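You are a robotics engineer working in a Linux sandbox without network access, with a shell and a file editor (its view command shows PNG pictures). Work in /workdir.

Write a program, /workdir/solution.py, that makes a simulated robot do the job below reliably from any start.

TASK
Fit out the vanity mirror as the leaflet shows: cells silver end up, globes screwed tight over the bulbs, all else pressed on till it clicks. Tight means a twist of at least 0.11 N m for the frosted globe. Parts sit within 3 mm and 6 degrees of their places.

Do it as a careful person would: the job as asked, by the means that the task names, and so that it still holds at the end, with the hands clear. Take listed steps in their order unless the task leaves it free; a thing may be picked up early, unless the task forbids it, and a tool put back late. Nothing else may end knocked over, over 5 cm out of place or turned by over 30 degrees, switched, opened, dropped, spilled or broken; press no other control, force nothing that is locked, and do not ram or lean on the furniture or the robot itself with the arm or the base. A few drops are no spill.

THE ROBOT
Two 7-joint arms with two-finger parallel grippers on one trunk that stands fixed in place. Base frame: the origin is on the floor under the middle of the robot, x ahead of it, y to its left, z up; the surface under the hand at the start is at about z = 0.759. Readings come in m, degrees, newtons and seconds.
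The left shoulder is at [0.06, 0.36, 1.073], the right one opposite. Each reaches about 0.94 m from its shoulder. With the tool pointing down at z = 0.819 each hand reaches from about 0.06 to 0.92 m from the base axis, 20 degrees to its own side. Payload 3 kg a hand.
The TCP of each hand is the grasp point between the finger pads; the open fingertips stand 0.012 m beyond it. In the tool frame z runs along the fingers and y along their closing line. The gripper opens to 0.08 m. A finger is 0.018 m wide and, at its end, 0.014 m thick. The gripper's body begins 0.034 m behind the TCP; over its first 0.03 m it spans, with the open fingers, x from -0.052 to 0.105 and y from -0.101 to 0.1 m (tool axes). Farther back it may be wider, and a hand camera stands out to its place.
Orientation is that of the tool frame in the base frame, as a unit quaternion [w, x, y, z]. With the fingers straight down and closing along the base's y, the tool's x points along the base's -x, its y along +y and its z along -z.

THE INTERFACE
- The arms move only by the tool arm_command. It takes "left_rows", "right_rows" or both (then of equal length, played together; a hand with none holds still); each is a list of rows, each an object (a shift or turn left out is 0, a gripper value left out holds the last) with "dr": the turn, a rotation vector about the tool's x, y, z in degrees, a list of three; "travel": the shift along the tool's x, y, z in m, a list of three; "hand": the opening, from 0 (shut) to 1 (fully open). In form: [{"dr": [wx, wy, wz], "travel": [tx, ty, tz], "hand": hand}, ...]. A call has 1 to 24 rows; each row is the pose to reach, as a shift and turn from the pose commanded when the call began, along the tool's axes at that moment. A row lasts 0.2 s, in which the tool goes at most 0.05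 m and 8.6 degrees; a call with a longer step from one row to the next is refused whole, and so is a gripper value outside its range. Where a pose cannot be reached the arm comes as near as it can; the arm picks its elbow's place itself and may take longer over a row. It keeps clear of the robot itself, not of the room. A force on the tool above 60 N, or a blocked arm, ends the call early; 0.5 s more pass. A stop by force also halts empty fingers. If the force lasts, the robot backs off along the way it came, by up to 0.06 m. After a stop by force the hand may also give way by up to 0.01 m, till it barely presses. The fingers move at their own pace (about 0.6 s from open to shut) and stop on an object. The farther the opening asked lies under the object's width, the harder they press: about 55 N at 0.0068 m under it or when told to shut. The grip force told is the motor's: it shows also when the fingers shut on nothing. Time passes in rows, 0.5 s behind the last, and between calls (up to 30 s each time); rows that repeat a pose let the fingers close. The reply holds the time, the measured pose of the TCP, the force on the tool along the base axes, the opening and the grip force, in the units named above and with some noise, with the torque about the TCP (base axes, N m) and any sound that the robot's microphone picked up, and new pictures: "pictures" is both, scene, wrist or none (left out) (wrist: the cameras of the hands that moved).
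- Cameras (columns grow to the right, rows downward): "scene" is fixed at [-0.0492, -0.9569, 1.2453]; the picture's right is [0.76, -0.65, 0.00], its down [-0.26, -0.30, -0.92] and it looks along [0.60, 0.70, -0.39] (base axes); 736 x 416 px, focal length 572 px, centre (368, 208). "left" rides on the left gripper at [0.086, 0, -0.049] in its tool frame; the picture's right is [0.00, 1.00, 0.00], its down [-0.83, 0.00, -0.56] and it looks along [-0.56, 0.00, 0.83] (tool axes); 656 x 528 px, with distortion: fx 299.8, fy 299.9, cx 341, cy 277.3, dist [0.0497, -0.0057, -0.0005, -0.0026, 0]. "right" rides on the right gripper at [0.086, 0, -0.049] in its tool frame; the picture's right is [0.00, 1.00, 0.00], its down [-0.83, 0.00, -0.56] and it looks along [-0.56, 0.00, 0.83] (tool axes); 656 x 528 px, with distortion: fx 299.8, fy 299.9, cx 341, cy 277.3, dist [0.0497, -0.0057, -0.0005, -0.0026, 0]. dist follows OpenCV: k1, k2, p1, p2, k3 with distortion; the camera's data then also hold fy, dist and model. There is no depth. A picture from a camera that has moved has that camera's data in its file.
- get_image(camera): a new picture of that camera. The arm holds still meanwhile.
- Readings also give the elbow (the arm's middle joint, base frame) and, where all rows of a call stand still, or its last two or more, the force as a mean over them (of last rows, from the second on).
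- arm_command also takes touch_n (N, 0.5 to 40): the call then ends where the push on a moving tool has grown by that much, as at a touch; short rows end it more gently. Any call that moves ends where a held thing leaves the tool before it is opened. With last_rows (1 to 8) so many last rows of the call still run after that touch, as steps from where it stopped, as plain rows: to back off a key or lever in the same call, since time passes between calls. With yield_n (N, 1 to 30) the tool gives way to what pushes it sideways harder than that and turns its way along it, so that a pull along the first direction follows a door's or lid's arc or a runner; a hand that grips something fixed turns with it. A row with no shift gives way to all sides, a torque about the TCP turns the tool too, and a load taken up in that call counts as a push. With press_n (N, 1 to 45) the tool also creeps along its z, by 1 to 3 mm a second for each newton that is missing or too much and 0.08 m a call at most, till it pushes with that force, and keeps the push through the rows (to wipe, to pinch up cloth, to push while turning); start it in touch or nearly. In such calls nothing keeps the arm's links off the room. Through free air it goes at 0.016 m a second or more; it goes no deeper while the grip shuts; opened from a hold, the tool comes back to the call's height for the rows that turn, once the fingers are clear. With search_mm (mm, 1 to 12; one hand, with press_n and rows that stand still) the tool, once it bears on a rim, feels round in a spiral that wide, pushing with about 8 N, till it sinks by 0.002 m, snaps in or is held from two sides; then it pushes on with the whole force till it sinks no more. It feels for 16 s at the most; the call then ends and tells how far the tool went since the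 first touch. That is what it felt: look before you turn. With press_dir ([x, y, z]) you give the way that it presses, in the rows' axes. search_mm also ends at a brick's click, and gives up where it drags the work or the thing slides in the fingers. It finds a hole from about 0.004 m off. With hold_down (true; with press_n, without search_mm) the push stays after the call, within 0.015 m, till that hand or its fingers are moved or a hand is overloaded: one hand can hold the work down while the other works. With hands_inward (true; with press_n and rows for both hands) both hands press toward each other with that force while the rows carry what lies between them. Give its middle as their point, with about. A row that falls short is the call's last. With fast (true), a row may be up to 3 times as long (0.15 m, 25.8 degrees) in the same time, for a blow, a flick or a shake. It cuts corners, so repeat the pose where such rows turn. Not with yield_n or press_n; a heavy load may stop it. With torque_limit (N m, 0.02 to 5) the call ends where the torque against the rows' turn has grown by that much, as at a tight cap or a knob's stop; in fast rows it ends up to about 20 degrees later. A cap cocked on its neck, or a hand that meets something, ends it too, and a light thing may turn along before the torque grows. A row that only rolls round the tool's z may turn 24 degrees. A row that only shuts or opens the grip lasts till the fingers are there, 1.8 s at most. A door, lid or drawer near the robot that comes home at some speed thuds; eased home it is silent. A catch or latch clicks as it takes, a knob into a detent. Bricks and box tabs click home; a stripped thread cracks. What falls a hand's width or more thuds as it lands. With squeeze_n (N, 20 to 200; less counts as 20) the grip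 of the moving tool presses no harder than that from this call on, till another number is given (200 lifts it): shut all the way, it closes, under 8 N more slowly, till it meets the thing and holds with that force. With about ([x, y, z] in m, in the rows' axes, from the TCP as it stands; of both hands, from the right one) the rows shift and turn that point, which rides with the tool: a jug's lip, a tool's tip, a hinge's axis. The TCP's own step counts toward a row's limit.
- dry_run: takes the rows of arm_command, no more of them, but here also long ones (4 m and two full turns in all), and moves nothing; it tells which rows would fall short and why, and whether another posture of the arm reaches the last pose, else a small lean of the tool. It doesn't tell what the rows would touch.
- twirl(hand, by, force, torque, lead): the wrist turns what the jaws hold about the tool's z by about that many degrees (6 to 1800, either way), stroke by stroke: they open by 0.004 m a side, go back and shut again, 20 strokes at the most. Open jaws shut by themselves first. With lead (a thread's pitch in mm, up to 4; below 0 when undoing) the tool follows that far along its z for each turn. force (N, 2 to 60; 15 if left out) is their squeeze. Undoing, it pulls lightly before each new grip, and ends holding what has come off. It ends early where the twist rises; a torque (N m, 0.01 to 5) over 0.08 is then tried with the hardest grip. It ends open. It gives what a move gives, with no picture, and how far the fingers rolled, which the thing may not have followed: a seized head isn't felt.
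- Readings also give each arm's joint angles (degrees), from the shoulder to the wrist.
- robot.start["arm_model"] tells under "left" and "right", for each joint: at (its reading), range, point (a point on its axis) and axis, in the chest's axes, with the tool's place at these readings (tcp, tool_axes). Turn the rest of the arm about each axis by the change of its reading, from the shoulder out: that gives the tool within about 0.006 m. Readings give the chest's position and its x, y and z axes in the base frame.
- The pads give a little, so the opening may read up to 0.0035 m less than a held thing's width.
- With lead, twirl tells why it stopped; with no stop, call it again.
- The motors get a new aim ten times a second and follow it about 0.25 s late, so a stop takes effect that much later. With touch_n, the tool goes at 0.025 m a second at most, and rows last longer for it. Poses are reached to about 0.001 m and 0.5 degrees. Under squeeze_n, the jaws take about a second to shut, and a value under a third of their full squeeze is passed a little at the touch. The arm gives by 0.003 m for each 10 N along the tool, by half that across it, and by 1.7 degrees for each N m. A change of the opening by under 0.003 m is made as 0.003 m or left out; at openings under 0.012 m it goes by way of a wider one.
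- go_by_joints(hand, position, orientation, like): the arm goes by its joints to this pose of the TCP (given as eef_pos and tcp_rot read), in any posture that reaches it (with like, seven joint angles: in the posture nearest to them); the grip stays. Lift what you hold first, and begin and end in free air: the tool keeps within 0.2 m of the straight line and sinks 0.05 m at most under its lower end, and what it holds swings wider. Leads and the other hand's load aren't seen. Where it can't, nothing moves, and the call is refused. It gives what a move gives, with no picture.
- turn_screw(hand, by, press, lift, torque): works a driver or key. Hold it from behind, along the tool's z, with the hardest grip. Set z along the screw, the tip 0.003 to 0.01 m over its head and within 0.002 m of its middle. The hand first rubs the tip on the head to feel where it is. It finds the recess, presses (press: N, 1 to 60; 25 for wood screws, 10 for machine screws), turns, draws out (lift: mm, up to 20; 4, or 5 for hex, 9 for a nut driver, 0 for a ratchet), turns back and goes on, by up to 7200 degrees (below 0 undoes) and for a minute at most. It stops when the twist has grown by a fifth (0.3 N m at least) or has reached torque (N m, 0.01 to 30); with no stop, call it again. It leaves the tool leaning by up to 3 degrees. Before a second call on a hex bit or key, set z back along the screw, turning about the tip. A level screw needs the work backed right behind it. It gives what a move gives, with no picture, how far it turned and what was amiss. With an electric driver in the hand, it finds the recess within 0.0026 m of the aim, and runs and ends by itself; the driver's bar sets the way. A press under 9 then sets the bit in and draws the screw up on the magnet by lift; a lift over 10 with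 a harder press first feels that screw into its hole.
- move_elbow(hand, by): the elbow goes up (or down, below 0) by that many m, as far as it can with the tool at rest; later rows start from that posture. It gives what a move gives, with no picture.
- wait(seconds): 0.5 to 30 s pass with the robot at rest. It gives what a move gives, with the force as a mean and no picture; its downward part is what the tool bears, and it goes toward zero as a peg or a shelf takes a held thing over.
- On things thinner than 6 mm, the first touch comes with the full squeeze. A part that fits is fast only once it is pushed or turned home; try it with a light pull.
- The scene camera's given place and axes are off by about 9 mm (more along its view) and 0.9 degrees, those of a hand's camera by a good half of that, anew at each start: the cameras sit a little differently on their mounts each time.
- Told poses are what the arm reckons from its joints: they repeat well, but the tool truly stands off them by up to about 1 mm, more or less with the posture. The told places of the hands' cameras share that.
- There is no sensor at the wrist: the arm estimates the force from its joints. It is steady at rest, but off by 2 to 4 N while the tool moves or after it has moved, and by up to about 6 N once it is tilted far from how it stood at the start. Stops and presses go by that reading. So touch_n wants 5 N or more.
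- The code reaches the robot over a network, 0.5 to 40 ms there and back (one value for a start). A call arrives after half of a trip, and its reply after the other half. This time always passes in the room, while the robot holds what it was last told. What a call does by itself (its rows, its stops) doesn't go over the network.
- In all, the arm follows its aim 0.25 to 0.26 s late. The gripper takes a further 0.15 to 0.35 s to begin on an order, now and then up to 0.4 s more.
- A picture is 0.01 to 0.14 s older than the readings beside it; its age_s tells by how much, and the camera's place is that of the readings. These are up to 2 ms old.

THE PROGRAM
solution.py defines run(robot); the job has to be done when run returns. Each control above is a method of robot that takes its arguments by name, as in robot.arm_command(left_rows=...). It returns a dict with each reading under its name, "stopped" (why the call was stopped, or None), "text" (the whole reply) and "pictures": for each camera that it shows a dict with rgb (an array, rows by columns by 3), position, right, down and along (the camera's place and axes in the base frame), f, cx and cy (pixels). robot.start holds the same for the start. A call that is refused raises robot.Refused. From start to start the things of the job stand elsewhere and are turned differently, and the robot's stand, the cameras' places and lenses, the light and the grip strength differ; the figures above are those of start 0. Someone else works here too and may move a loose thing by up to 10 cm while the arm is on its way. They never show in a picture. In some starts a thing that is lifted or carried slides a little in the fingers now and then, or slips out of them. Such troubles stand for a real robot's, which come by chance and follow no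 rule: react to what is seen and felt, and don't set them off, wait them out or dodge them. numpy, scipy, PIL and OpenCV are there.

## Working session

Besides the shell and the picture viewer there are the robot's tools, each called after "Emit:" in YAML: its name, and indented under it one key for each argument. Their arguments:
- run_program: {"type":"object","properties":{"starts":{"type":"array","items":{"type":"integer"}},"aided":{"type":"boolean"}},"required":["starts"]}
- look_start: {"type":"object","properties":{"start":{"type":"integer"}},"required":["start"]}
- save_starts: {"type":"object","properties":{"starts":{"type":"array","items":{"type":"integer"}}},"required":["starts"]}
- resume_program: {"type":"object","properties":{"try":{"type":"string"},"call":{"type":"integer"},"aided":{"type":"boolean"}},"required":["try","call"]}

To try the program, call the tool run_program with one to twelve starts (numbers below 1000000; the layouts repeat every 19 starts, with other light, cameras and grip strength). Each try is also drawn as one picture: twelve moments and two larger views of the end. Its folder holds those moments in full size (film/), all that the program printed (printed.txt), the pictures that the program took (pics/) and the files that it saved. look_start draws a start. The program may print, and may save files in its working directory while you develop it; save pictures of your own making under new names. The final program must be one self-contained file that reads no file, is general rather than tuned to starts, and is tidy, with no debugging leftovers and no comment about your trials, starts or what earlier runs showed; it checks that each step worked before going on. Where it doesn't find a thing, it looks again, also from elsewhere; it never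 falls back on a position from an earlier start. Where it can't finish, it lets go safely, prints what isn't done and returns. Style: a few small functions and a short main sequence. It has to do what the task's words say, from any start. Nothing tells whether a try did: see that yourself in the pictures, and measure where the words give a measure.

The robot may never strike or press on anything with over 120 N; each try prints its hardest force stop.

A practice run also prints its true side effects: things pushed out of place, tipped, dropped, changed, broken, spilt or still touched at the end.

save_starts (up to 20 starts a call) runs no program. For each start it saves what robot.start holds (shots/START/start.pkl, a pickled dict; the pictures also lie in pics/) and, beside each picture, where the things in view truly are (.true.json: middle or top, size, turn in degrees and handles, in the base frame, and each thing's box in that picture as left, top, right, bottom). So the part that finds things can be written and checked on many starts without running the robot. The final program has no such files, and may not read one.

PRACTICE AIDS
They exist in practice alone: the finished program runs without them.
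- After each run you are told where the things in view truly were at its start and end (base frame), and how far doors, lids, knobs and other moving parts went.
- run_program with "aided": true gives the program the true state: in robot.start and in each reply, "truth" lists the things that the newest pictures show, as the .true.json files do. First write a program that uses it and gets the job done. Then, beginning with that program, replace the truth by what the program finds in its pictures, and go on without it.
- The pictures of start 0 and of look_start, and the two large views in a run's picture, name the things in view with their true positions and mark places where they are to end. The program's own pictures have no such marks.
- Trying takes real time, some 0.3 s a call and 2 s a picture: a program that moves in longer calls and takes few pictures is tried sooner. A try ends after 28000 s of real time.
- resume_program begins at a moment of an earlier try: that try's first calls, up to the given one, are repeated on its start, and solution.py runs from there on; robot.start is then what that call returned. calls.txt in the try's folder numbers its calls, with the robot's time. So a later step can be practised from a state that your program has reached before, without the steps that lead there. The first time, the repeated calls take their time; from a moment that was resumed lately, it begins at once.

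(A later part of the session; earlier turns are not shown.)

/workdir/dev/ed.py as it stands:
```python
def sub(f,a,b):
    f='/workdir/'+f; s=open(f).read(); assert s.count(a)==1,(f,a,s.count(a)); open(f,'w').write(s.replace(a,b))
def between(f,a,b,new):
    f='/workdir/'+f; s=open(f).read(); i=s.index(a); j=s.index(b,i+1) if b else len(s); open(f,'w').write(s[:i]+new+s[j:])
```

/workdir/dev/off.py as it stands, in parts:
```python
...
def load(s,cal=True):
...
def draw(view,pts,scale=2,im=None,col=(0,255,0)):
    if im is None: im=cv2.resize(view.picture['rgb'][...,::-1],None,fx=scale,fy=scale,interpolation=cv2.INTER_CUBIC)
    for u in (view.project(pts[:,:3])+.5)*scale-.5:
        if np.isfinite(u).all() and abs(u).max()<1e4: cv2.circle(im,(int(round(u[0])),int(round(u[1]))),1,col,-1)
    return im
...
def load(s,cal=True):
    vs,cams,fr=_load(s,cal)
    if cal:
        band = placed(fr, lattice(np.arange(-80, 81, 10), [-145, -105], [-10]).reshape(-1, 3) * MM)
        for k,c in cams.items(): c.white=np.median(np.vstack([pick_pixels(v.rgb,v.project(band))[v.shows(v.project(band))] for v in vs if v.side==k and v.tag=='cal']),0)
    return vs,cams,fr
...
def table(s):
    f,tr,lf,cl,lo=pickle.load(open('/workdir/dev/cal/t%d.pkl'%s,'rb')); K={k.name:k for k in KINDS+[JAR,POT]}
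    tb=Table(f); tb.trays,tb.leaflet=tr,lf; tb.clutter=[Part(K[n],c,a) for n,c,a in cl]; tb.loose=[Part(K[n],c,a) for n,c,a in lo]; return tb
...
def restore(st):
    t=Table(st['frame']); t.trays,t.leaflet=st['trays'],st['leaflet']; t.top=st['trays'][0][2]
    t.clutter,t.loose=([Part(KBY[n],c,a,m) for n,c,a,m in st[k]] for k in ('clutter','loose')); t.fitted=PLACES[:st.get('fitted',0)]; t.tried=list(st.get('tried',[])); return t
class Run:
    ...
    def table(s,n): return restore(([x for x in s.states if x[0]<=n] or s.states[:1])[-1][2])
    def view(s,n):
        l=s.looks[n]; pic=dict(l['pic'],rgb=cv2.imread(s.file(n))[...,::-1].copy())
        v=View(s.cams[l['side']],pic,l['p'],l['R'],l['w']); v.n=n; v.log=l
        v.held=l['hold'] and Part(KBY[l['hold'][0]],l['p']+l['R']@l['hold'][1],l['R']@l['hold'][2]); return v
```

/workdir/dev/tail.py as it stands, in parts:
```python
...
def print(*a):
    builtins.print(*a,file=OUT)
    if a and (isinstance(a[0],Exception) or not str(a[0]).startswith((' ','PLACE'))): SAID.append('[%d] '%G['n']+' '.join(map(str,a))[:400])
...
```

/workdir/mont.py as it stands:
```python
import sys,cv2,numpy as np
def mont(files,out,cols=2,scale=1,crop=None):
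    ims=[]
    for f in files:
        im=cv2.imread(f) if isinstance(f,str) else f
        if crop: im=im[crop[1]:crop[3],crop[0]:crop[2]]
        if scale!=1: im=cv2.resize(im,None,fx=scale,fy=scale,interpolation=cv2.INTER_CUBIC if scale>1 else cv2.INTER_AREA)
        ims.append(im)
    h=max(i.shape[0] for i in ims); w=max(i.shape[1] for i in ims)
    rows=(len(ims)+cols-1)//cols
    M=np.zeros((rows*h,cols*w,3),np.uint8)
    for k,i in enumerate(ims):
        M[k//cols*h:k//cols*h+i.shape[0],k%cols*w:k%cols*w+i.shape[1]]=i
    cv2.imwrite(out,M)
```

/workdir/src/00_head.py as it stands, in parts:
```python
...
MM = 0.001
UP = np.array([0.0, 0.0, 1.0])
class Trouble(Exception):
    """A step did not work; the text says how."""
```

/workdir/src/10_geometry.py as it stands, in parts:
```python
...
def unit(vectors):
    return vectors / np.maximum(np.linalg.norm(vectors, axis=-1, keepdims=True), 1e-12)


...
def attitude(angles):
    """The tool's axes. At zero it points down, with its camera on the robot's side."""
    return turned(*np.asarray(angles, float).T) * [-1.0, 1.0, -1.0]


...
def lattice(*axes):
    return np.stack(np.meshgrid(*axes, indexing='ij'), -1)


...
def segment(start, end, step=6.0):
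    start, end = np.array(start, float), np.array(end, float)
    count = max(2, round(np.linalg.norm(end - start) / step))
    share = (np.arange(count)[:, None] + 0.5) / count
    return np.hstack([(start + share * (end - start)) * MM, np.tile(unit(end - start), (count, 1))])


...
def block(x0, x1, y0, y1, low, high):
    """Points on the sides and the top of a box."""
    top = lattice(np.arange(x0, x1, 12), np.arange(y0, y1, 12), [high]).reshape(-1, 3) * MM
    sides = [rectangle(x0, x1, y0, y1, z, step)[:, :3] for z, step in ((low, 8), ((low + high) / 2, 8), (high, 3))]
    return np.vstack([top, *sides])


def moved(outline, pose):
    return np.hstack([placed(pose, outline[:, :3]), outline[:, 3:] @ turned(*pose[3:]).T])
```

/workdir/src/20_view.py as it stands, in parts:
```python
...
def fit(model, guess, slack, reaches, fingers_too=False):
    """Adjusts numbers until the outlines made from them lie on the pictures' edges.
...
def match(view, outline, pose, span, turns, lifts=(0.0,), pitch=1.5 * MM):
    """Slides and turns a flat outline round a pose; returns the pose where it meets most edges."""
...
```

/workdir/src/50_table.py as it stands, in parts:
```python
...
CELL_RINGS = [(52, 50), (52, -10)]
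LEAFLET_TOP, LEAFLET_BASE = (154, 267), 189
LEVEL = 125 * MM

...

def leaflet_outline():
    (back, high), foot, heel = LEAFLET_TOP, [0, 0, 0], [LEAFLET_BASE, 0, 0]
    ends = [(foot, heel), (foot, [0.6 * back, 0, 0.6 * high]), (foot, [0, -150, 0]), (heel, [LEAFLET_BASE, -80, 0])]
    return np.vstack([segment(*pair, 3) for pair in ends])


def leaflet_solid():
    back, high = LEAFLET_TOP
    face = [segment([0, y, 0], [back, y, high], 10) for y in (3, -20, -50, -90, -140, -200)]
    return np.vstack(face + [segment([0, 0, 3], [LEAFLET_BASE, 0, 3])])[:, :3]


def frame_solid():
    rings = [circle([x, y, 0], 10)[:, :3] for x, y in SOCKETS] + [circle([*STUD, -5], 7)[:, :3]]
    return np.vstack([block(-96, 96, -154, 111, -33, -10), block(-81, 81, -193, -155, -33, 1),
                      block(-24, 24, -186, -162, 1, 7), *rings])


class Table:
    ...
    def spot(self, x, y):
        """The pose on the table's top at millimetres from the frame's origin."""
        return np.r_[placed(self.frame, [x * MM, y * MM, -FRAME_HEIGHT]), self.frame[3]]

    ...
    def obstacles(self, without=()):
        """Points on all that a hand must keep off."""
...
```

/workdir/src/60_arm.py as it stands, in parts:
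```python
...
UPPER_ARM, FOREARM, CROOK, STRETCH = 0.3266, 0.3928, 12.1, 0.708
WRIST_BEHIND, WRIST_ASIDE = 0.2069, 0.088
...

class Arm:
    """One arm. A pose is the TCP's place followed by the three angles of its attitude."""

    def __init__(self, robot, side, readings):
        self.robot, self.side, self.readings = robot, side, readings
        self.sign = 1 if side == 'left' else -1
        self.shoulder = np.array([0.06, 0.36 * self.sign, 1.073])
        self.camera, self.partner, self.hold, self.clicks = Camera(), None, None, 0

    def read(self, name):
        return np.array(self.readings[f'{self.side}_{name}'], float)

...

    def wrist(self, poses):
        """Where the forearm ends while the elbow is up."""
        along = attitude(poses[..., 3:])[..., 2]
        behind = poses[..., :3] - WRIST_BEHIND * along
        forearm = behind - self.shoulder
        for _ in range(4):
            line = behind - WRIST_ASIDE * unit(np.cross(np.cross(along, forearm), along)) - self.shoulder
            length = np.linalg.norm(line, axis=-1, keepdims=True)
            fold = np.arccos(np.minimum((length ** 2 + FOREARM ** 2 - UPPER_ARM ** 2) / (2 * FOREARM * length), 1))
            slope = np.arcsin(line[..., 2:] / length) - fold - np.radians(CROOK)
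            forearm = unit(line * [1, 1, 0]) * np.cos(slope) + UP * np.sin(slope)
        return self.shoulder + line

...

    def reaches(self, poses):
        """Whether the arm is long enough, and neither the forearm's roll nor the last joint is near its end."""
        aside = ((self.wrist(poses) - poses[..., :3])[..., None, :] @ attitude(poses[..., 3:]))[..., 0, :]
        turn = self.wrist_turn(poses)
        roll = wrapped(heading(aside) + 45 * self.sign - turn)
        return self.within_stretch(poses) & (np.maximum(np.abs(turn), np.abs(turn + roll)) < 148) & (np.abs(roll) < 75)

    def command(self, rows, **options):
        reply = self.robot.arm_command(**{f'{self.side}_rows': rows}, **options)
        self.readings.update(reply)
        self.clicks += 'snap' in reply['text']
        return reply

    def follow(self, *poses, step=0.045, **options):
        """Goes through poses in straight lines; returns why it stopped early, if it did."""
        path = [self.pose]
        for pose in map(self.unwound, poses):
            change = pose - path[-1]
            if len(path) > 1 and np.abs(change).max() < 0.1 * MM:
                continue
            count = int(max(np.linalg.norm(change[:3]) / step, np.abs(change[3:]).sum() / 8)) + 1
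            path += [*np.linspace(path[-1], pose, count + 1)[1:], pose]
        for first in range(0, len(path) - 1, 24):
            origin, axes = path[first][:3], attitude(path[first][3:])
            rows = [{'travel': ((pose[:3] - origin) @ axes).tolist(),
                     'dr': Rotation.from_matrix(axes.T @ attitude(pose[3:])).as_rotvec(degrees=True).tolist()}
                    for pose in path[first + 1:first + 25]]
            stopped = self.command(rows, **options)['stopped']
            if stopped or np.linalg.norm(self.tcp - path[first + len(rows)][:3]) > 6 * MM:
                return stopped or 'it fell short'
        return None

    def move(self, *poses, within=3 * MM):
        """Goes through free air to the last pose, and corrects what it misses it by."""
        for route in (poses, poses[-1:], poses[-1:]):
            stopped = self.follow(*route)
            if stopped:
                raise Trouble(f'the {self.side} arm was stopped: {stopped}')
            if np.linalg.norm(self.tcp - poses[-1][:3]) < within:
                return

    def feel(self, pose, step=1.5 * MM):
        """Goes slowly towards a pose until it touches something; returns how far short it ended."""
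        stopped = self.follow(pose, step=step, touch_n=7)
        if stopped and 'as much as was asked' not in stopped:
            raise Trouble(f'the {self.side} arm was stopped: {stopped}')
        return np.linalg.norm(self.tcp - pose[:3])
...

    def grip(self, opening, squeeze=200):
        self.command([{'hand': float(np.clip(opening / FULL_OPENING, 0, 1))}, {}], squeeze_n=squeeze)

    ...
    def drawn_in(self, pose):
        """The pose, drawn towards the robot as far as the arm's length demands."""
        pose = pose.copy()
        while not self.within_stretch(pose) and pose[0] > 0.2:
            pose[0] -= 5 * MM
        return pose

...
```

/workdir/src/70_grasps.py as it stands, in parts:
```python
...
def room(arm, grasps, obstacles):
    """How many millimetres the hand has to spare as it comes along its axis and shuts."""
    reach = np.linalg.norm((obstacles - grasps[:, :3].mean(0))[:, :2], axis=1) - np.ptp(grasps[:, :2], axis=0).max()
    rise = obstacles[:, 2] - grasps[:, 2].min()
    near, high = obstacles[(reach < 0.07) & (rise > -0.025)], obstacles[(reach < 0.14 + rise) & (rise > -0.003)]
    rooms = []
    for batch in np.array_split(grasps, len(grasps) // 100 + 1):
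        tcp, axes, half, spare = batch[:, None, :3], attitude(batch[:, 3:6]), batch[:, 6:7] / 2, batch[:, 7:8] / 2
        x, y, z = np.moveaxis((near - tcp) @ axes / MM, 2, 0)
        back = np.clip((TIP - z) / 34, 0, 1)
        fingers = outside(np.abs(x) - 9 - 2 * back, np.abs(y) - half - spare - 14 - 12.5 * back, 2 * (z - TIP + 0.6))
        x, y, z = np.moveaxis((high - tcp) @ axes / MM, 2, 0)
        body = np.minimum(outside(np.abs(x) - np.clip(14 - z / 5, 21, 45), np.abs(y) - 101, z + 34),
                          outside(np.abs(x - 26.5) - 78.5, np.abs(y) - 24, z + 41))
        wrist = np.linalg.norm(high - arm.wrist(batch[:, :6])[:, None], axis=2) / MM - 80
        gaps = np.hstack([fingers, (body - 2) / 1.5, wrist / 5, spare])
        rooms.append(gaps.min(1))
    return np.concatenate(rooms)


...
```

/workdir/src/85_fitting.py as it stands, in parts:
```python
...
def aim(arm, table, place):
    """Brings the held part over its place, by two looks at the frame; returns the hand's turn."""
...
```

```bash
cd /workdir && for f in runs/0{19,20,21,22}_start*/log.txt; do echo "== $f"; grep -v "stops so far: ., the hardest at .* N'\]$" $f | grep -n -B7 -A2 "slipped\|^slid\|not where\|not show" | grep -v "mark$" | cut -c1-250; done 2>/dev/null | head -150
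```

```text
== runs/019_start38/log.txt
== runs/019_start39/log.txt
== runs/019_start40/log.txt
85-   untwisted left [-13.9 -60.3  -0.3 158.7  -0.1  81.4 -13.9]
86-   untwisted right [-13.5 -60.1  -0.4 158.6  -0.3  81.5 -13.4]
87-  LOOSE [('glo', 0.93, 7, -288), ('glo', 0.87, 9, -368), ('glo', 0.8, 11, -448), ('glo', 0.72, -13, 268), ('bul', 0.71, -41, -232), ('bul', 0.7, -77, 242), ('bul', 0.7, -51, -337), ('bul', 0.7, 116, -252), ('glo', 0.68, -12, 187), ('glo', 0.64, -1
88-PLACE 5 bulb (69, 78) t 491.5
89- move left bulb upright [133.2 496.4 -18.9] worth 3.9 ready False
91-   joints [-13.9 -59.9  -0.1 158.5  -0.1  81.6 -13.9]
92:the bulb is not where it was seen
93-there is no free spot for the bulb
94-   untwisted left [-13.4 -60.1  -0.4 158.6  -0.5  81.5 -13.6]
--
98- move left bulb lying [140.5 128.8 -27. ] worth 5.4 ready False
100-   joints [-13.5 -60.1  -0.3 158.6  -0.5  81.4 -13.7]
101-  pick left bulb shift [5.4 8.3 9.1] turn 105.6 merit 0.42 grasp [-105.6    0.     0.    12.9   12.     5.4]
102- move left bulb upright [144.4 137.9 -17.9] worth 8.5 ready True
104-   joints [  4.3  58.4   6.7  66.3  -6.9  55.8 -94. ]
105:the bulb is not where it was seen
106-there is no free spot for the bulb
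107-   untwisted left [-13.4 -60.   -0.4 158.6  -0.4  81.5 -13.5]
== runs/019_start41/log.txt
87- move right bulb lying [  10.3 -361.3  -22. ] worth 8.4 ready True
89-   joints [-13.4 -60.4  -0.4 158.8  -0.5  81.3 -13.7]
90-  pick right bulb shift [2.3 1.4 0.1] turn 15.5 merit 0.46 grasp [110.    0.    0.   13.   12.    5.4]
91- move right bulb lying [  12.2 -359.4  -21.8] worth 7.9 ready True
93-   joints [  6.5   6.    8.1 159.4  -2.2  14.5 -93.1]
94:the bulb is not where it was seen
95-   untwisted left [-13.4 -60.   -0.5 158.5  -0.2  81.5 -13.7]
96-  LOOSE [('glo', 0.89, 15, 200), ('glo', 0.89, 20, 360), ('glo', 0.86, 18, 280), ('glo', 0.85, 14, -289), ('glo', 0.82, 86, -285), ('bul', 0.79, 52, -437), ('glo', 0.74, 15, -449), ('bul', 0.7, -52, 176), ('bul', 0.69, 122, -484), ('bul', 0.69, -5
== runs/020_start41/log.txt
== runs/021_start41/log.txt
== runs/022_start40/log.txt
== runs/022_start41/log.txt
== runs/022_start43/log.txt
139-  seen [ 0.  -0.1  1.1] merit 0.66
140-PLACE 9 bulb (-69, 0) t 944.8
141- move left bulb lying [ 68.7 361.6 -21.4] worth -1.2 carry
143-  pick left bulb shift [ 0.9 -0.6 -0. ] turn -1.9 merit 0.84 grasp [ 0.9 30.   0.  32.5 12.  -1.2] lift 6.5
144-   short 0.7
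145-    [547] ['stopped in row 2 (left hand): the held thing left the tool; the commanded pose is now the measured one']
146:the bulb slipped out of the fingers
147-  LOOSE [('glo', 0.99, 27, -274), ('glo', 0.93, -17, 356), ('glo', 0.86, -15, 276), ('glo', 0.86, 27, -354), ('glo', 0.85, 27, -434), ('glo', 0.75, -72, 225), ('bul', 0.72, -38, -259), ('bul', 0.71, 55, 363)]
148-PLACE 9 bulb (-69, 0) t 1045.2
== runs/022_start44/log.txt
== runs/022_start45/log.txt
== runs/022_start46/log.txt
132-  pick left bulb shift [-12.7   4.4   0.5] turn 171.5 merit 0.75 grasp [357.5   0.    0.   31.   12.    2.5] lift 0.7
133- move left bulb lying [-66.6 241.2 -21.7] worth 0.8 carry
135-  pick left bulb shift [-0.  -0.1  0.1] turn -0.0 merit 0.86 grasp [ 9.4 15.   0.  32.5 12.   0.8] lift 4.1
136-   short 1.0
137-    [521] ['heard: thud', 'stopped in row 24 (left hand): the held thing left the tool; the commanded pose is now the measured one']
138-the left arm was stopped: stopped in row 24 (left hand): the held thing left the tool; the commanded pose is now the measured one
139:the bulb slipped out of the fingers
140-  LOOSE [('glo', 0.9, -51, -282), ('glo', 0.88, 2, 191), ('glo', 0.88, 4, 271), ('glo', 0.87, -5, -420), ('glo', 0.87, -61, -367), ('glo', 0.86, -13, 420), ('bul', 0.78, 66, -203), ('bul', 0.77, 76, -330), ('bul', 0.59, 63, -324)]
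141-PLACE 8 bulb (-69, 78) t 1013.8
--
174- move right bulb lying [  63.1 -324.6  -22. ] worth -3.4 drag
176-  pick right bulb shift [-0.2 -0.   0.1] turn 0.4 merit 0.80 grasp [78.3 -5.   0.   0.   7.   4.1] lift 12.1
177-   short 0.6
178-  drag [-49.9 -33.4   0. ] -6.0286758863630325 31.48762146286053
179- move right bulb lying [  11.2 -355.   -21.9] worth 5.2 carry
181:the bulb is not where it was seen
182-  LOOSE [('glo', 0.95, -51, -282), ('glo', 0.91, -61, -367), ('glo', 0.9, 2, 191), ('glo', 0.86, -13, 419), ('glo', 0.86, 4, 271), ('bul', 0.86, 68, -333), ('glo', 0.86, -5, -421), ('bul', 0.58, 40, -320)]
183-PLACE 9 bulb (-69, 0) t 1410.4
--
241-  seen [-0.   0.2 -0.7] merit 0.84
242-PLACE 13 globe (69, -78) t 1956.5
243- move left globe upright [  4.6 191.7  -8.8] worth 8.5 fit
245-  pick left globe shift [-0.3  0.1  0.3] turn 0.0 merit 0.89 grasp [330.    0.    0.   37.8  12.    5.5] lift 11.6
246-   short 0.9
247-  in hand [-0.   0.   4.4] [ 0.4 -0. ] merit 0.91
248:slid globe
249-  aim yaw 20 [514.5 304.8 793.7] 3.75 share 0.64
250-  in hand [-0.   0.2 -0.4] [ 0.2 -0.1] merit 0.94
== runs/022_start47/log.txt
187-   short 0.5
188-  drag [58.6 12.7  0. ] -0.07798598244156807 2.9425932923804226
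189- move left bulb lying [-20.9 372.6 -23.3] worth 2.9 carry
191-  pick left bulb shift [-4.6 14.5  0.4] turn -4.6 merit 0.49 grasp [57.2  0.   0.  12.9  4.   2.9] lift 1.4
192- move left bulb lying [-22.4 387.7 -22.9] worth -0.7 carry
194:the bulb is not where it was seen
195-  LOOSE [('glo', 0.94, -7, -265), ('glo', 0.91, -9, -425), ('glo', 0.9, 3, 274), ('glo', 0.9, -12, 195), ('glo', 0.88, 71, -319), ('glo', 0.82, 98, 352), ('bul', 0.57, -30, 379)]
196-PLACE 10 bulb (-69, -78) t 1440.5
== runs/022_start48/log.txt
17- move left cell upright [ 24.6 256.   -2.1] worth 8.4 fit
19-  pick left cell shift [-0.2 -0.7 -1. ] turn 0.0 merit 0.61 grasp [320.    0.    0.   14.   12.    5.5] lift 38.4
20-   short 0.5
21-  in hand [-0.9  0.1  1.4] [ 0.8 -0.4] merit 0.82
22-  aim yaw -30 [595.1 199.1 784.5] -10.19 share 0.77
23-  in hand [-0.9  0.   1.7] [ 0.9 -0.4] merit 0.79
24:slid cell
25-  lowered 0 0 to -29.3
26-  pressed [-0.6  1.1 13.9] None
--
52-  seen [ 0.1  0.2 -0. ] merit 0.80
53-PLACE 4 knob (0, -120) t 257.7
54- move left knob upright [ 116.9 -334.6  -25.4] worth 6.4 fit
56-  pick left knob shift [ 0.2 -0.8 -1. ] turn 0.0 merit 0.61 grasp [350.    0.    0.   24.    7.    3.4] lift 3.4
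57-   short 0.3
58-  in hand [ 0.7 -0.1 -2.1] [1.6 0. ] merit 0.83
59:slid knob
60-  aim yaw -70 [594.5 199.1 784.9] -9.97 share 0.71
61-  in hand [ 0.1 -0.1 -0.1] [ 1.  -0.1] merit 0.71
--
125-   short 0.8
126- move right bulb lying [  64.9 -365.6  -22.7] worth 8.0 fit
128-  pick right bulb shift [ 0.1 -0.3  0.3] turn 1.5 merit 0.76 grasp [80.  0.  0. 13. 12.  5.] lift 0.9
129-   short 0.4
130-  hand over [-25.  52.  62. 122.  -8.  10. -66.] [  56.   14.  -40.  129.   74.   54. -127.] [ 0.2 -0.9 -0.8] [-0.  0. -1.] 0.6631016042780749
131-  in hand [-0.3 -0.2  1.7] [1.6 0.1] merit 0.78
132:slid bulb
133-  aim yaw -60 [594.4 199.5 784.8] -10.02 share 0.75
134-  in hand [-0.3 -0.   0.3] [0.6 0.2] merit 0.92
```

```bash
cd /workdir && cat > dev/w4.py <<'E'
exec(open('/workdir/dev/off.py').read())
np.set_printoptions(precision=1)
for name in sys.argv[1:]:
    r=Run(name); last=None
    for n,_,st in r.states:
        cur=np.array([t*[1000,1000,0,1] for t in st['trays']+[st['leaflet']]])[:,[0,1,3]]
        if last is None or np.abs(cur-last).max()>2: print(name,n,cur.ravel())
        last=cur
    print('   frame',r.states[0][2]['frame']*[1000,1000,1000,1],r.states[-1][2]['frame']*[1000,1000,1000,1])
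E
python dev/w4.py 022_start4{0,1,3,4,6,7,8}; grep -v "stops so far" runs/022_start47/log.txt | sed -n '/PLACE 10/,/PLACE 11/p' | cut -c1-250; grep -h "  drag" runs/02*/log.txt
```

```text
022_start40 50 [ 693.9  405.2   -8.2  611.2 -225.4   -8.2  474.9 -356.8   -7.7]
022_start40 574 [ 693.9  405.3   -8.1  610.2 -224.7   -8.3  477.5 -355.1   -8.4]
   frame [654.3 140.1 792.2  -9.9] [655.3 140.2 791.9  -9.8]
022_start41 50 [ 588.3  370.8  -15.2  435.4 -258.8  -13.1  309.6 -380.2  -13.2]
022_start41 601 [ 588.6  371.3  -15.1  433.5 -255.   -13.7  308.9 -380.7  -12.7]
022_start41 648 [ 588.4  371.2  -15.   433.6 -255.2  -13.7  304.9 -391.   -13.8]
022_start41 722 [ 588.5  371.1  -15.1  433.4 -255.1  -13.7  314.6 -357.5  -15.3]
022_start41 759 [ 588.5  371.1  -15.1  433.5 -254.9  -13.7  304.9 -390.7  -13.9]
   frame [496.9 104.8 795.5 -13.4] [496.5 105.6 795.7 -13.2]
022_start43 50 [ 526.5  489.4    2.9  582.5 -141.     1.4  437.6 -307.     1.6]
   frame [539.4 211.5 787.9   1.3] [537.5 211.8 787.4   1.2]
022_start44 50 [ 506.9  486.8   -0.8  516.6 -122.2   -3.8  401.2 -278.2   -1. ]
   frame [491.1 219.8 783.9  -1.7] [488.4 219.4 783.7  -1.2]
022_start46 52 [ 514.1  576.6    1.6  547.6  -35.1   -2.   441.6 -163.2   -3.2]
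022_start46 433 [ 514.4  576.9    1.6  547.8  -35.2   -2.   436.7 -185.8    0.2]
022_start46 707 [ 514.3  576.7    1.6  547.6  -35.2   -2.   440.6 -159.7   -2.4]
   frame [515.7 305.1 793.8   3.3] [514.5 305.  793.8   3.7]
022_start47 49 [ 441.5  536.1   11.4  574.2  -62.7   11.   503.8 -214.5   11.1]
022_start47 277 [ 441.6  536.5   11.5  574.3  -62.7   11.   504.2 -226.2   11.3]
022_start47 548 [ 440.2  536.1   11.3  574.4  -62.6   11.   501.9 -226.4   11.7]
022_start47 755 [ 460.6  542.9   -0.2  574.3  -62.8   11.   503.3 -213.6   11. ]
   frame [505.1 274.7 795.6  11.5] [500.9 274.6 795.5  11.3]
022_start48 50 [ 612.2  463.5   -7.   547.  -158.6   -7.8  421.4 -296.9   -6.7]
   frame [595.1 199.3 784.6 -10.1] [590.2 197.8 784.8  -8.9]
PLACE 10 bulb (-69, -78) t 1323.6
 move left bulb lying [-82.5 372.  -23.4] worth -1.5 carry
    [696] mark
  pick left bulb shift [ 2.2 -0.3 -0.5] turn -10.2 merit 0.90 grasp [-22.5   0.    0.   31.   12.   -1.3] lift 6.4
 move left bulb lying [-80.4 371.3 -23.9] worth -3.0 drag
    [704] mark
  pick left bulb shift [-0.6  0.6  0.6] turn -0.1 merit 0.92 grasp [57.3  0.   0.   0.   7.   4.5] lift 11.9
   short 0.5
  drag [58.6 12.7  0. ] -0.07798598244156807 2.9425932923804226
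 move left bulb lying [-20.9 372.6 -23.3] worth 2.9 carry
    [715] mark
  pick left bulb shift [-4.6 14.5  0.4] turn -4.6 merit 0.49 grasp [57.2  0.   0.  12.9  4.   2.9] lift 1.4
 move left bulb lying [-22.4 387.7 -22.9] worth -0.7 carry
    [720] mark
the bulb is not where it was seen
  LOOSE [('glo', 0.94, -7, -265), ('glo', 0.91, -9, -425), ('glo', 0.9, 3, 274), ('glo', 0.9, -12, 195), ('glo', 0.88, 71, -319), ('glo', 0.82, 98, 352), ('bul', 0.57, -30, 379)]
PLACE 10 bulb (-69, -78) t 1440.5
 move left bulb lying [-30.4 378.8 -22.7] worth 0.2 carry
    [755] mark
  pick left bulb shift [-0.7  1.2 -0.6] turn 12.4 merit 0.86 grasp [52.  30.   0.  15.4  7.   0.2] lift 4.3
 move left bulb lying [-30.9 380.2 -23.3] worth -0.5 carry
    [760] mark
  pick left bulb shift [ 0.1 -0.1  0.3] turn -0.5 merit 0.81 grasp [49.5 42.   0.  12.9  4.  -0.5] lift 3.7
   short 0.6
 move right bulb lying [ -19.  -323.7  -23. ] worth 7.8 fit
    [775] mark
  pick right bulb shift [-0.7 -1.3  1.1] turn -1.9 merit 0.77 grasp [20.   0.   0.  13.  12.   4.8] lift 1.0
   short 0.7
  hand over [-104.  -33.  142.  112.   94.   46. -117.] [  23.    3.  -13.  139.   64.   51. -128.] [ 1.5  1.3 -2.1] [ 0. -0. -1.] 0.7807486631016043
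  in hand [-0.3  0.   0.6] [0.  0.1] merit 0.95
  aim yaw -20 [502.7 275.  795.9] 11.79 share 0.62
  in hand [-0.2 -0.1  0.8] [-0.2 -0. ] merit 0.83
  lowered 0 0 to -6.9
  pressed [-3.5  1.4 38.5] None
  foot -8.1 [ 1.  -0.4  0.7]
  seen [0.  0.  0.9] merit 0.79
PLACE 11 globe (69, 78) t 1587.0
  drag [ 12.2 -21.8   0. ] -0.22027774218245177 18.633266874061803
  drag [ 24.7 -54.7  -0. ] -1.7790688984093759 54.92813072815086
  drag [ -5.3 -14.    0. ] -0.6146771136140048 -1.2699314885151436
  drag [-49.9 -33.4   0. ] -6.0286758863630325 31.48762146286053
  drag [58.6 12.7  0. ] -0.07798598244156807 2.9425932923804226
```

```bash
cd /workdir && python - <<'E'
exec(open('/workdir/dev/ed.py').read())
f='src/60_arm.py'
between(f,'    def wrist(self, poses):','    def reaches(', '''    def forearm(self, poses):
        """Points along the forearm, from the wrist back, while the elbow is up."""
        along = attitude(poses[..., 3:])[..., 2]
        behind = poses[..., :3] - WRIST_BEHIND * along
        way = behind - self.shoulder
        for _ in range(4):
            line = behind - WRIST_ASIDE * unit(np.cross(np.cross(along, way), along)) - self.shoulder
            length = np.linalg.norm(line, axis=-1, keepdims=True)
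            fold = np.arccos(np.minimum((length ** 2 + FOREARM ** 2 - UPPER_ARM ** 2) / (2 * FOREARM * length), 1))
            slope = np.arcsin(line[..., 2:] / length) - fold - np.radians(CROOK)
            way = unit(line * [1, 1, 0]) * np.cos(slope) + UP * np.sin(slope)
        return [self.shoulder + line - way * back for back in (0, 0.06, 0.12)]

    def within_stretch(self, poses):
        return np.linalg.norm(self.forearm(poses)[0] - self.shoulder, axis=-1) < STRETCH

''')
sub(f,"((self.wrist(poses) - poses[..., :3])","((self.forearm(poses)[0] - poses[..., :3])")
between(f,'    def follow(self','    def grip(self','''    def follow(self, *poses, step=0.045, **options):
        """Goes through poses in straight lines; returns why it stopped early, if it did."""
        path = [self.pose]
        for pose in map(self.unwound, poses):
            path += waypoints(path[-1], pose, step)
        for first in range(0, len(path) - 1, 24):
            origin, axes = path[first][:3], attitude(path[first][3:])
            rows = [{'travel': ((pose[:3] - origin) @ axes).tolist(),
                     'dr': Rotation.from_matrix(axes.T @ attitude(pose[3:])).as_rotvec(degrees=True).tolist()}
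                    for pose in path[first + 1:first + 25]]
            stopped = self.command(rows, **options)['stopped']
            if stopped or np.linalg.norm(self.tcp - path[first + len(rows)][:3]) > 6 * MM:
                return stopped or 'it fell short'
        return None

    def move(self, *poses, gently=False):
        """Goes through free air; gently, it goes slowly and stops at a touch."""
        stopped = self.follow(*poses, step=5 * MM, touch_n=15) if gently else self.follow(*poses)
        if stopped:
            raise Trouble(f'the {self.side} arm was stopped: {stopped}')

    def feel(self, pose):
        """Creeps towards a pose until it touches something; returns how far short it ended."""
        stopped = self.follow(pose, step=1.5 * MM, touch_n=7)
        if stopped and 'as much as was asked' not in stopped:
            raise Trouble(f'the {self.side} arm was stopped: {stopped}')
        return np.linalg.norm(self.tcp - pose[:3])

    def cross(self, pose, height):
        """Rises to a height, goes over the pose and sinks to it."""
        self.move(*(self.drawn_in(np.r_[each[:2], max(each[2], height), each[3:]]) for each in (self.pose, pose)), pose)

''')
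sub(f,'class Arm:','''def waypoints(start, end, step):
    """Poses along a straight line. The last step is short, for after a long one the arm stays off its aim."""
    length = max(np.linalg.norm((end - start)[:3]), np.abs(end - start)[3:].sum() * max(2.5 * MM, step / 8))
    if length < 0.5 * MM:
        return []
    shares = np.linspace(0, 1, int(length / step) + 2)[1:]
    if length > 7 * MM * len(shares):
        shares = np.r_[shares * (1 - 3.5 * MM / length), 1]
    return [start + share * (end - start) for share in shares]


class Arm:''')
f='src/70_grasps.py'
sub(f,'''        wrist = np.linalg.norm(high - arm.wrist(batch[:, :6])[:, None], axis=2) / MM - 80
        gaps = np.hstack([fingers, (body - 2) / 1.5, wrist / 5, spare])
''','''        forearm = np.hstack([np.linalg.norm(tall - points[:, None], axis=2) / MM - radius
                             for points, radius in zip(arm.forearm(batch[:, :6]), (80, 62, 62))])
        gaps = np.hstack([fingers, (body - 2) / 1.5, forearm / 5, spare])
''')
sub(f,"    rooms = []\n","    tall, rooms = obstacles[rise > 0.1], []\n")
E
grep -n "within=\|\.wrist(" src/*.py
```

```text
src/80_handling.py:79:    arm.move(backed(pose, 0.034), within=0.4 * MM)
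src/80_handling.py:170:    taker.move(backed(grasp, 0.02), within=0.3 * MM)
src/85_fitting.py:86:        arm.move(shifted(fitting_pose(arm, table, place, yaw, height + 3), aside), within=0.3 * MM)
src/85_fitting.py:123:        arm.move(np.r_[start[:2], start[2] - 0.3 * MM * min(stroke + 1, 6), start[3:]], within=0.5 * MM)
```

```bash
cd /workdir && python - <<'E'
exec(open('/workdir/dev/ed.py').read())
f='src/60_arm.py'
between(f,'def waypoints(','class Arm:','''def waypoints(start, end, step):
    """Poses along a straight line. The last step is short, for after a long one the arm stays off its aim."""
    distance, angle = np.linalg.norm((end - start)[:3]), np.abs(end - start)[3:].sum()
    shares = np.linspace(0, 1, int(max(distance / step, angle / min(8, 0.4 * step / MM))) + 2)[1:]
    short_steps = max(distance / (3.5 * MM), angle / 1.8)
    if short_steps > 2 * len(shares):
        shares = np.r_[shares * (1 - 1 / short_steps), 1]
    return [start + share * (end - start) for share in shares if short_steps > 0.3]


''')
E
cat > dev/w5.py <<'E'
exec(open('/workdir/dev/off.py').read())
ims=[]
for name,n in (('022_start41',648),('022_start46',433)):
    r=Run(name); t=r.table(n); vs=[r.view(k) for k in [k for k in r.looks if k<n][-4:]]
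    ims.append(np.hstack([cv2.resize(draw(v,moved(leaflet_outline(),t.leaflet),1),None,fx=.62,fy=.62,interpolation=cv2.INTER_AREA) for v in vs]))
cv2.imwrite('v/a.png',np.vstack(ims))
E
python dev/w5.py
```

```text
(no output)
```

View /workdir/v/a.png

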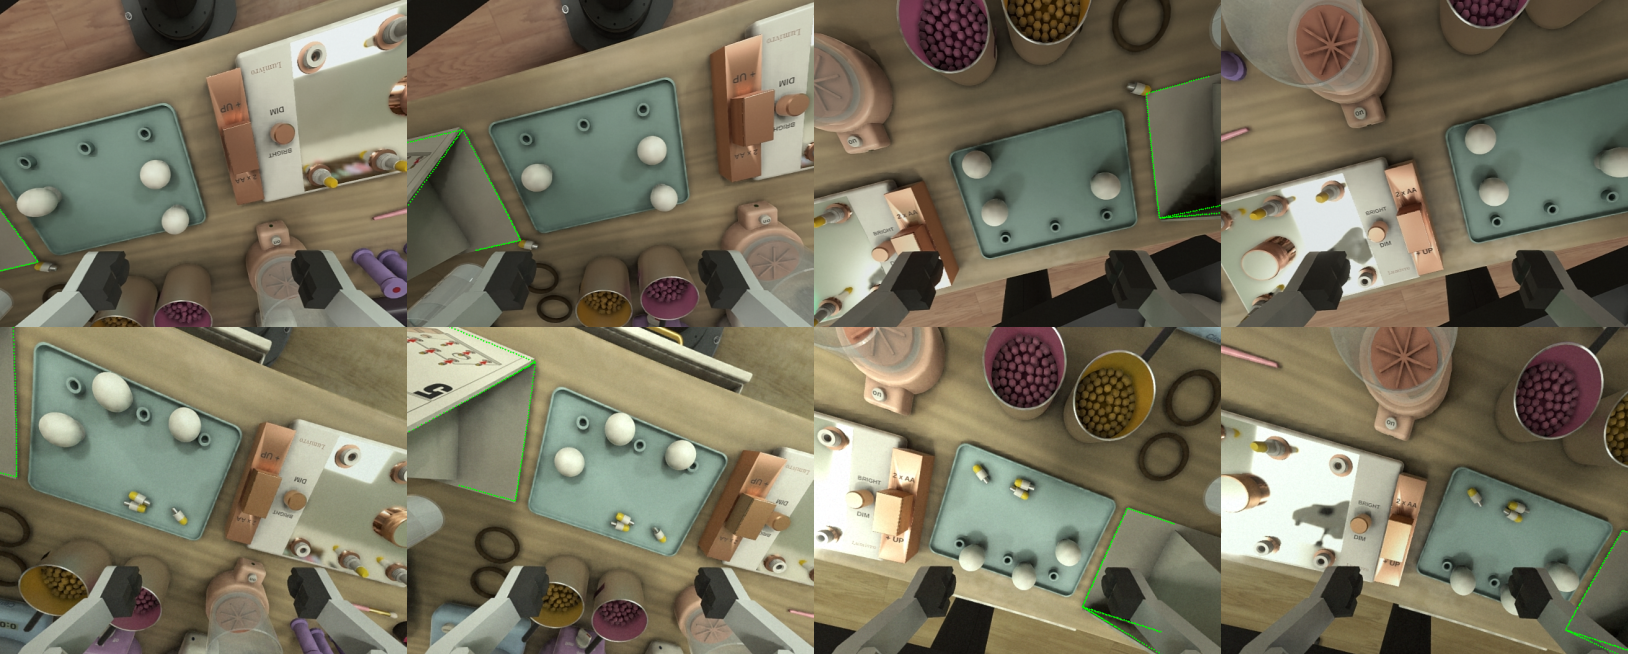

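```bash
cd /workdir && cat > dev/w6.py <<'E'
exec(open('/workdir/dev/off.py').read())
np.set_printoptions(precision=1)
for name in sys.argv[1:]:
    r=Run(name); last=None
    for n,_,st in r.states:
        if last is not None and np.abs(st['leaflet']-last).max()==0: continue
        last=st['leaflet']; t=restore(st); vs=[r.view(k) for k in [k for k in r.looks if k<n][-4:]]
        guess=t.spot(-100,-505); O=leaflet_outline()
        model=lambda pose:[(v,moved(O,pose),True) for v in vs]
        poses=[match(v,O,guess,70*MM,np.arange(-20,21,2.)) for v in vs]
        A=max((fit(model,p,[.003,.003,0,2],(4,3,2)) for p in poses),key=lambda x:x[1])
        B=max((fit(model,p,[.003,.003,0,2],(8,6,4,3,2)) for p in [np.r_[q[:3]+[0,d*MM,0],t.frame[3]] for q in poses for d in (-30,-20,-10,0,10,20)]),key=lambda x:x[1])
        print(name,n,(A[0]*[1e3,1e3,0,1])[[0,1,3]],'%.2f'%A[1],(B[0]*[1e3,1e3,0,1])[[0,1,3]],'%.2f'%B[1])
E
python dev/w6.py 022_start4{0,1,3,4,6,7,8}
```

```text
022_start40 50 [ 474.9 -356.8   -7.7] 0.59 [ 474.8 -356.6   -7.8] 0.60
022_start40 574 [ 477.5 -355.1   -8.4] 0.57 [ 476.3 -356.5   -7.6] 0.66
022_start41 50 [ 309.6 -380.2  -13.2] 0.67 [ 307.6 -379.3  -13.4] 0.62
022_start41 601 [ 308.9 -380.7  -12.7] 0.78 [ 308.9 -380.7  -12.7] 0.78
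022_start41 648 [ 304.9 -391.   -13.8] 0.73 [ 303.2 -390.6  -13.8] 0.70
022_start41 685 [ 303.3 -390.4  -13.8] 0.66 [ 303.3 -390.3  -13.9] 0.66
022_start41 722 [ 314.6 -357.5  -15.3] 0.44 [ 303.9 -391.3  -13.3] 0.78
022_start41 759 [ 304.9 -390.7  -13.9] 0.73 [ 303.2 -390.3  -13.9] 0.72
022_start41 796 [ 305.  -391.   -13.8] 0.70 [ 303.3 -390.6  -13.8] 0.65
022_start43 50 [ 437.6 -307.     1.6] 0.61 [ 435.4 -307.6    1.9] 0.63
022_start43 467 [ 436.2 -307.2    2. ] 0.58 [ 436.1 -306.9    1.9] 0.55
022_start43 579 [ 435.5 -306.9    1.8] 0.66 [ 435.4 -306.8    1.8] 0.69
022_start44 50 [ 401.2 -278.2   -1. ] 0.48 [ 401.3 -278.3   -1. ] 0.48
022_start44 229 [ 403.1 -279.8   -0.3] 0.50 [ 402.5 -279.    -0.6] 0.60
022_start44 303 [ 403.9 -279.4   -0.6] 0.59 [ 400.2 -277.     0.1] 0.59
022_start46 52 [ 441.6 -163.2   -3.2] 0.45 [ 437.2 -187.3    0.8] 0.50
022_start46 433 [ 436.7 -185.8    0.2] 0.64 [ 436.7 -185.8    0.2] 0.63
022_start46 555 [ 435.4 -184.5   -0.5] 0.42 [ 438.9 -161.    -0.9] 0.47
022_start46 707 [ 440.6 -159.7   -2.4] 0.46 [ 437.1 -187.3    0.8] 0.51
022_start47 49 [ 503.8 -214.5   11.1] 0.50 [ 502.6 -208.6   11. ] 0.49
022_start47 277 [ 504.2 -226.2   11.3] 0.47 [ 502.2 -226.2   11.6] 0.49
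022_start47 548 [ 501.9 -226.4   11.7] 0.59 [ 501.9 -226.4   11.7] 0.59
022_start47 755 [ 503.3 -213.6   11. ] 0.56 [ 500.2 -215.    11.3] 0.52
022_start48 50 [ 421.4 -296.9   -6.7] 0.56 [ 421.  -296.    -7.1] 0.59
```

```bash
cd /workdir && python - <<'E'
import json,glob,numpy as np
for s in range(19):
    T={}
    for f in glob.glob(f'shots/{s}/pics/*.true.json'):
        d=json.load(open(f)); d=d if isinstance(d,list) else d.get('things',d)
        for t in d: T[t['name']]=t
    for k,t in T.items():
        if 'leaflet' in k:
            c=t.get('centre') or t.get('middle'); a=np.radians(t.get('yaw',t.get('turn',t.get('yaw_deg',0)))+90)
            print(s,{k:v for k,v in t.items() if k not in('name','box')}, np.round(1e3*(np.array(c[:2])+np.array([[np.cos(a),-np.sin(a)],[np.sin(a),np.cos(a)]])@[-.0945,.21]),1))
E
cat > dev/w5.py <<'E'
exec(open('/workdir/dev/off.py').read())
ims=[]
for name,n,m in (('022_start47',49,548),('022_start46',52,433)):
    r=Run(name); t=r.table(n); vs=[r.view(k) for k in [k for k in r.looks if k<n][-3:-1]]
    ims.append(np.hstack([draw(v,moved(leaflet_outline(),r.table(m).leaflet)[::2],2,draw(v,moved(leaflet_outline(),t.leaflet)[::2],2),(0,0,255))[50:850,sl] for v,sl in zip(vs,(slice(0,480),slice(-380,None)))]))
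cv2.imwrite('v/a.png',np.hstack(ims))
E
python dev/w5.py
```

```text
(no output)
```

View /workdir/v/a.png

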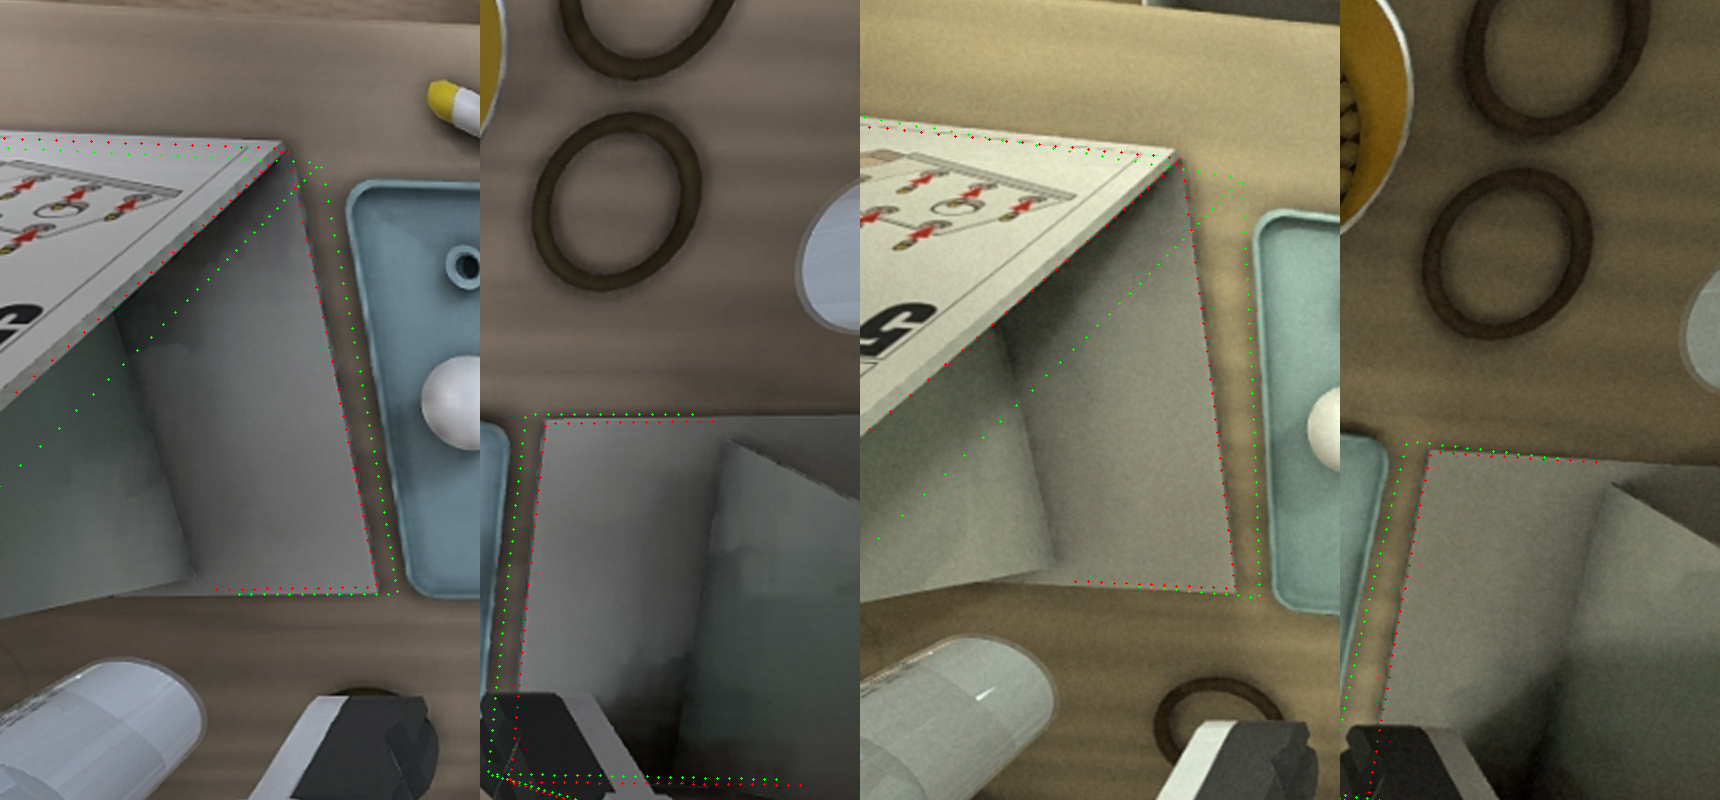

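```bash
cd /workdir && cat > dev/w7.py <<'E'
exec(open('/workdir/dev/off.py').read())
np.set_printoptions(precision=1)
def O(p):
    zb,fx,fz,fy,tx,ty,sx=p
    L=191
    ends=[([20,0,zb],[L,0,zb]),([L,0,zb],[L,-80,zb]),([fx,fy,fz],[fx,-150,fz]),([sx,fy,0],[sx+tx,fy,160])]
    return np.vstack([segment(*pair,1e9)[:1].repeat(40,0)*[0,0,0,1,1,1]+np.c_[np.linspace(*pair,40)*MM,np.zeros((40,3))] for pair in ends])
for name,ns,good in (('022_start47',(49,277,548,755),548),('022_start46',(52,433,555,707),433),('022_start41',(50,601,648,685),648),('022_start43',(50,467,579),579)):
    r=Run(name); vs=[r.view(k) for n in ns for k in [k for k in r.looks if k<n][-4:]]; t=r.table(good)
    x,s=fit(lambda q:[(v,moved(O(q[4:]),q[:4]),True) for v in vs],np.r_[t.leaflet,2,-3,3,0,92,0,2],[.002,.002,0,1,2,3,3,2,5,0,3],(4,3,3,2,2))
    print(name,x[:3]*1e3,x[3],x[4:],s)
E
python dev/w7.py
```

```text
022_start47 [ 501.6 -224.8  763.4] 11.694730211629562 [ 3.  -1.4  6.9  0.1 92.8  0.  -1.2] 0.9524979524979525
022_start46 [ 436.  -184.4  761.1] 0.29142845695196234 [ 2.6 -2.6 -0.4  0.3 92.6  0.  -1.2] 0.9399696048632219
022_start41 [ 305.5 -390.4  763.1] -13.713808144398236 [ 1.2 -4.6 -2.3 -4.6 94.5  0.   1.2] 0.5963302752293578
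022_start43 [ 435.2 -306.   755.7] 1.8579246989038662 [ 1.4 -0.9  7.6  0.3 92.5  0.  -0.3] 0.9251700680272109
```

```bash
cd /workdir && python - <<'E'
exec(open('/workdir/dev/ed.py').read())
f='src/50_table.py'
between(f,'def leaflet_outline','def frame_solid','''def leaflet_outline():
    ends = [([20, 0, 2.5], [191, 0, 2.5]), ([191, 0, 2.5], [191, -80, 2.5]),
            ([3, 0, 7], [91.6, 0, 160]), ([-1.2, 0, 7], [-1.2, -100, 7])]
    return np.vstack([segment(*pair, 3) for pair in ends])


def leaflet_solid():
    """The leaflet, and the crowded ground behind it and along the back of the table."""
    face = [segment([-2, y, 0], [152, y, 267], 10)[:, :3] for y in (2, -20, -50, -90, -140, -200)]
    backs = [lattice([x], np.arange(*ys, 12), heights).reshape(-1, 3) * MM
             for x, ys, heights in ((295, (450, 1100), (40, 85)), (380, (-100, 1100), (100, 150)))]
    return np.vstack([*face, *backs, segment([0, 0, 3], [191, 0, 3])[:, :3], block(210, 305, -150, -80, 30, 150)])


''')
sub(f,'LEAFLET_TOP, LEAFLET_BASE = (154, 267), 189\n','')
E
sed -i 's/(8,6,4,3,2)) for p in \[np.r_\[q\[:3\]+\[0,d\*MM,0\],t.frame\[3\]\] for q in poses for d in (-30,-20,-10,0,10,20)\]/(6,4,3,2)) for p in [q+[0,d*MM,0,0] for q in poses for d in (-24,-12,0,12)]/' dev/w6.py; python dev/w6.py 022_start4{0,1,3,4,6,7,8}
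```

```text
022_start40 50 [ 475.  -354.9   -7.9] 0.92 [ 475.  -355.1   -7.8] 0.92
022_start40 574 [ 476.2 -354.5   -7.9] 0.77 [ 476.2 -354.5   -7.9] 0.77
022_start41 50 [ 307.8 -378.   -13.1] 0.99 [ 307.8 -378.   -13.1] 0.99
022_start41 601 [ 308.2 -377.7  -13.2] 0.96 [ 308.2 -377.7  -13.2] 0.96
022_start41 648 [ 303.4 -388.8  -13.8] 0.85 [ 303.4 -388.8  -13.8] 0.85
022_start41 685 [ 303.4 -388.5  -13.9] 0.95 [ 303.4 -388.5  -13.9] 0.95
022_start41 722 [ 303.3 -388.3  -13.8] 0.89 [ 303.3 -388.3  -13.8] 0.89
022_start41 759 [ 303.4 -388.4  -13.9] 0.87 [ 303.4 -388.5  -13.8] 0.87
022_start41 796 [ 303.3 -388.6  -13.8] 0.97 [ 303.3 -388.6  -13.8] 0.97
022_start43 50 [ 435.2 -305.9    1.8] 0.97 [ 435.2 -305.8    1.8] 0.99
022_start43 467 [ 435.5 -304.7    1.6] 0.95 [ 435.5 -304.8    1.6] 0.95
022_start43 579 [ 435.5 -305.     1.7] 0.77 [ 435.5 -305.     1.8] 0.77
022_start44 50 [ 401.6 -277.8   -0.5] 0.93 [ 401.6 -277.8   -0.5] 0.93
022_start44 229 [ 401.9 -277.6   -0.6] 0.93 [ 401.9 -277.6   -0.6] 0.93
022_start44 303 [ 402.  -277.8   -0.6] 0.82 [ 402.  -277.8   -0.6] 0.81
022_start46 52 [ 436.  -184.5    0.2] 0.98 [ 436.  -184.5    0.2] 0.99
022_start46 433 [ 436.2 -184.4    0.2] 0.90 [ 436.2 -184.4    0.2] 0.90
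022_start46 555 [ 436.  -184.6    0.2] 0.86 [ 436.  -184.6    0.2] 0.86
022_start46 707 [ 437.  -162.1   -1. ] 0.48 [ 435.9 -184.4    0.2] 0.98
022_start47 49 [ 501.9 -225.2   11.6] 0.79 [ 501.9 -225.2   11.6] 0.80
022_start47 277 [ 501.8 -224.9   11.5] 0.97 [ 501.8 -224.9   11.5] 0.97
022_start47 548 [ 501.6 -224.9   11.7] 0.97 [ 501.6 -224.9   11.7] 0.97
022_start47 755 [ 501.6 -224.9   11.6] 0.95 [ 501.6 -224.9   11.6] 0.95
022_start48 50 [ 421.2 -294.8   -7. ] 0.94 [ 421.2 -294.8   -7. ] 0.94
```

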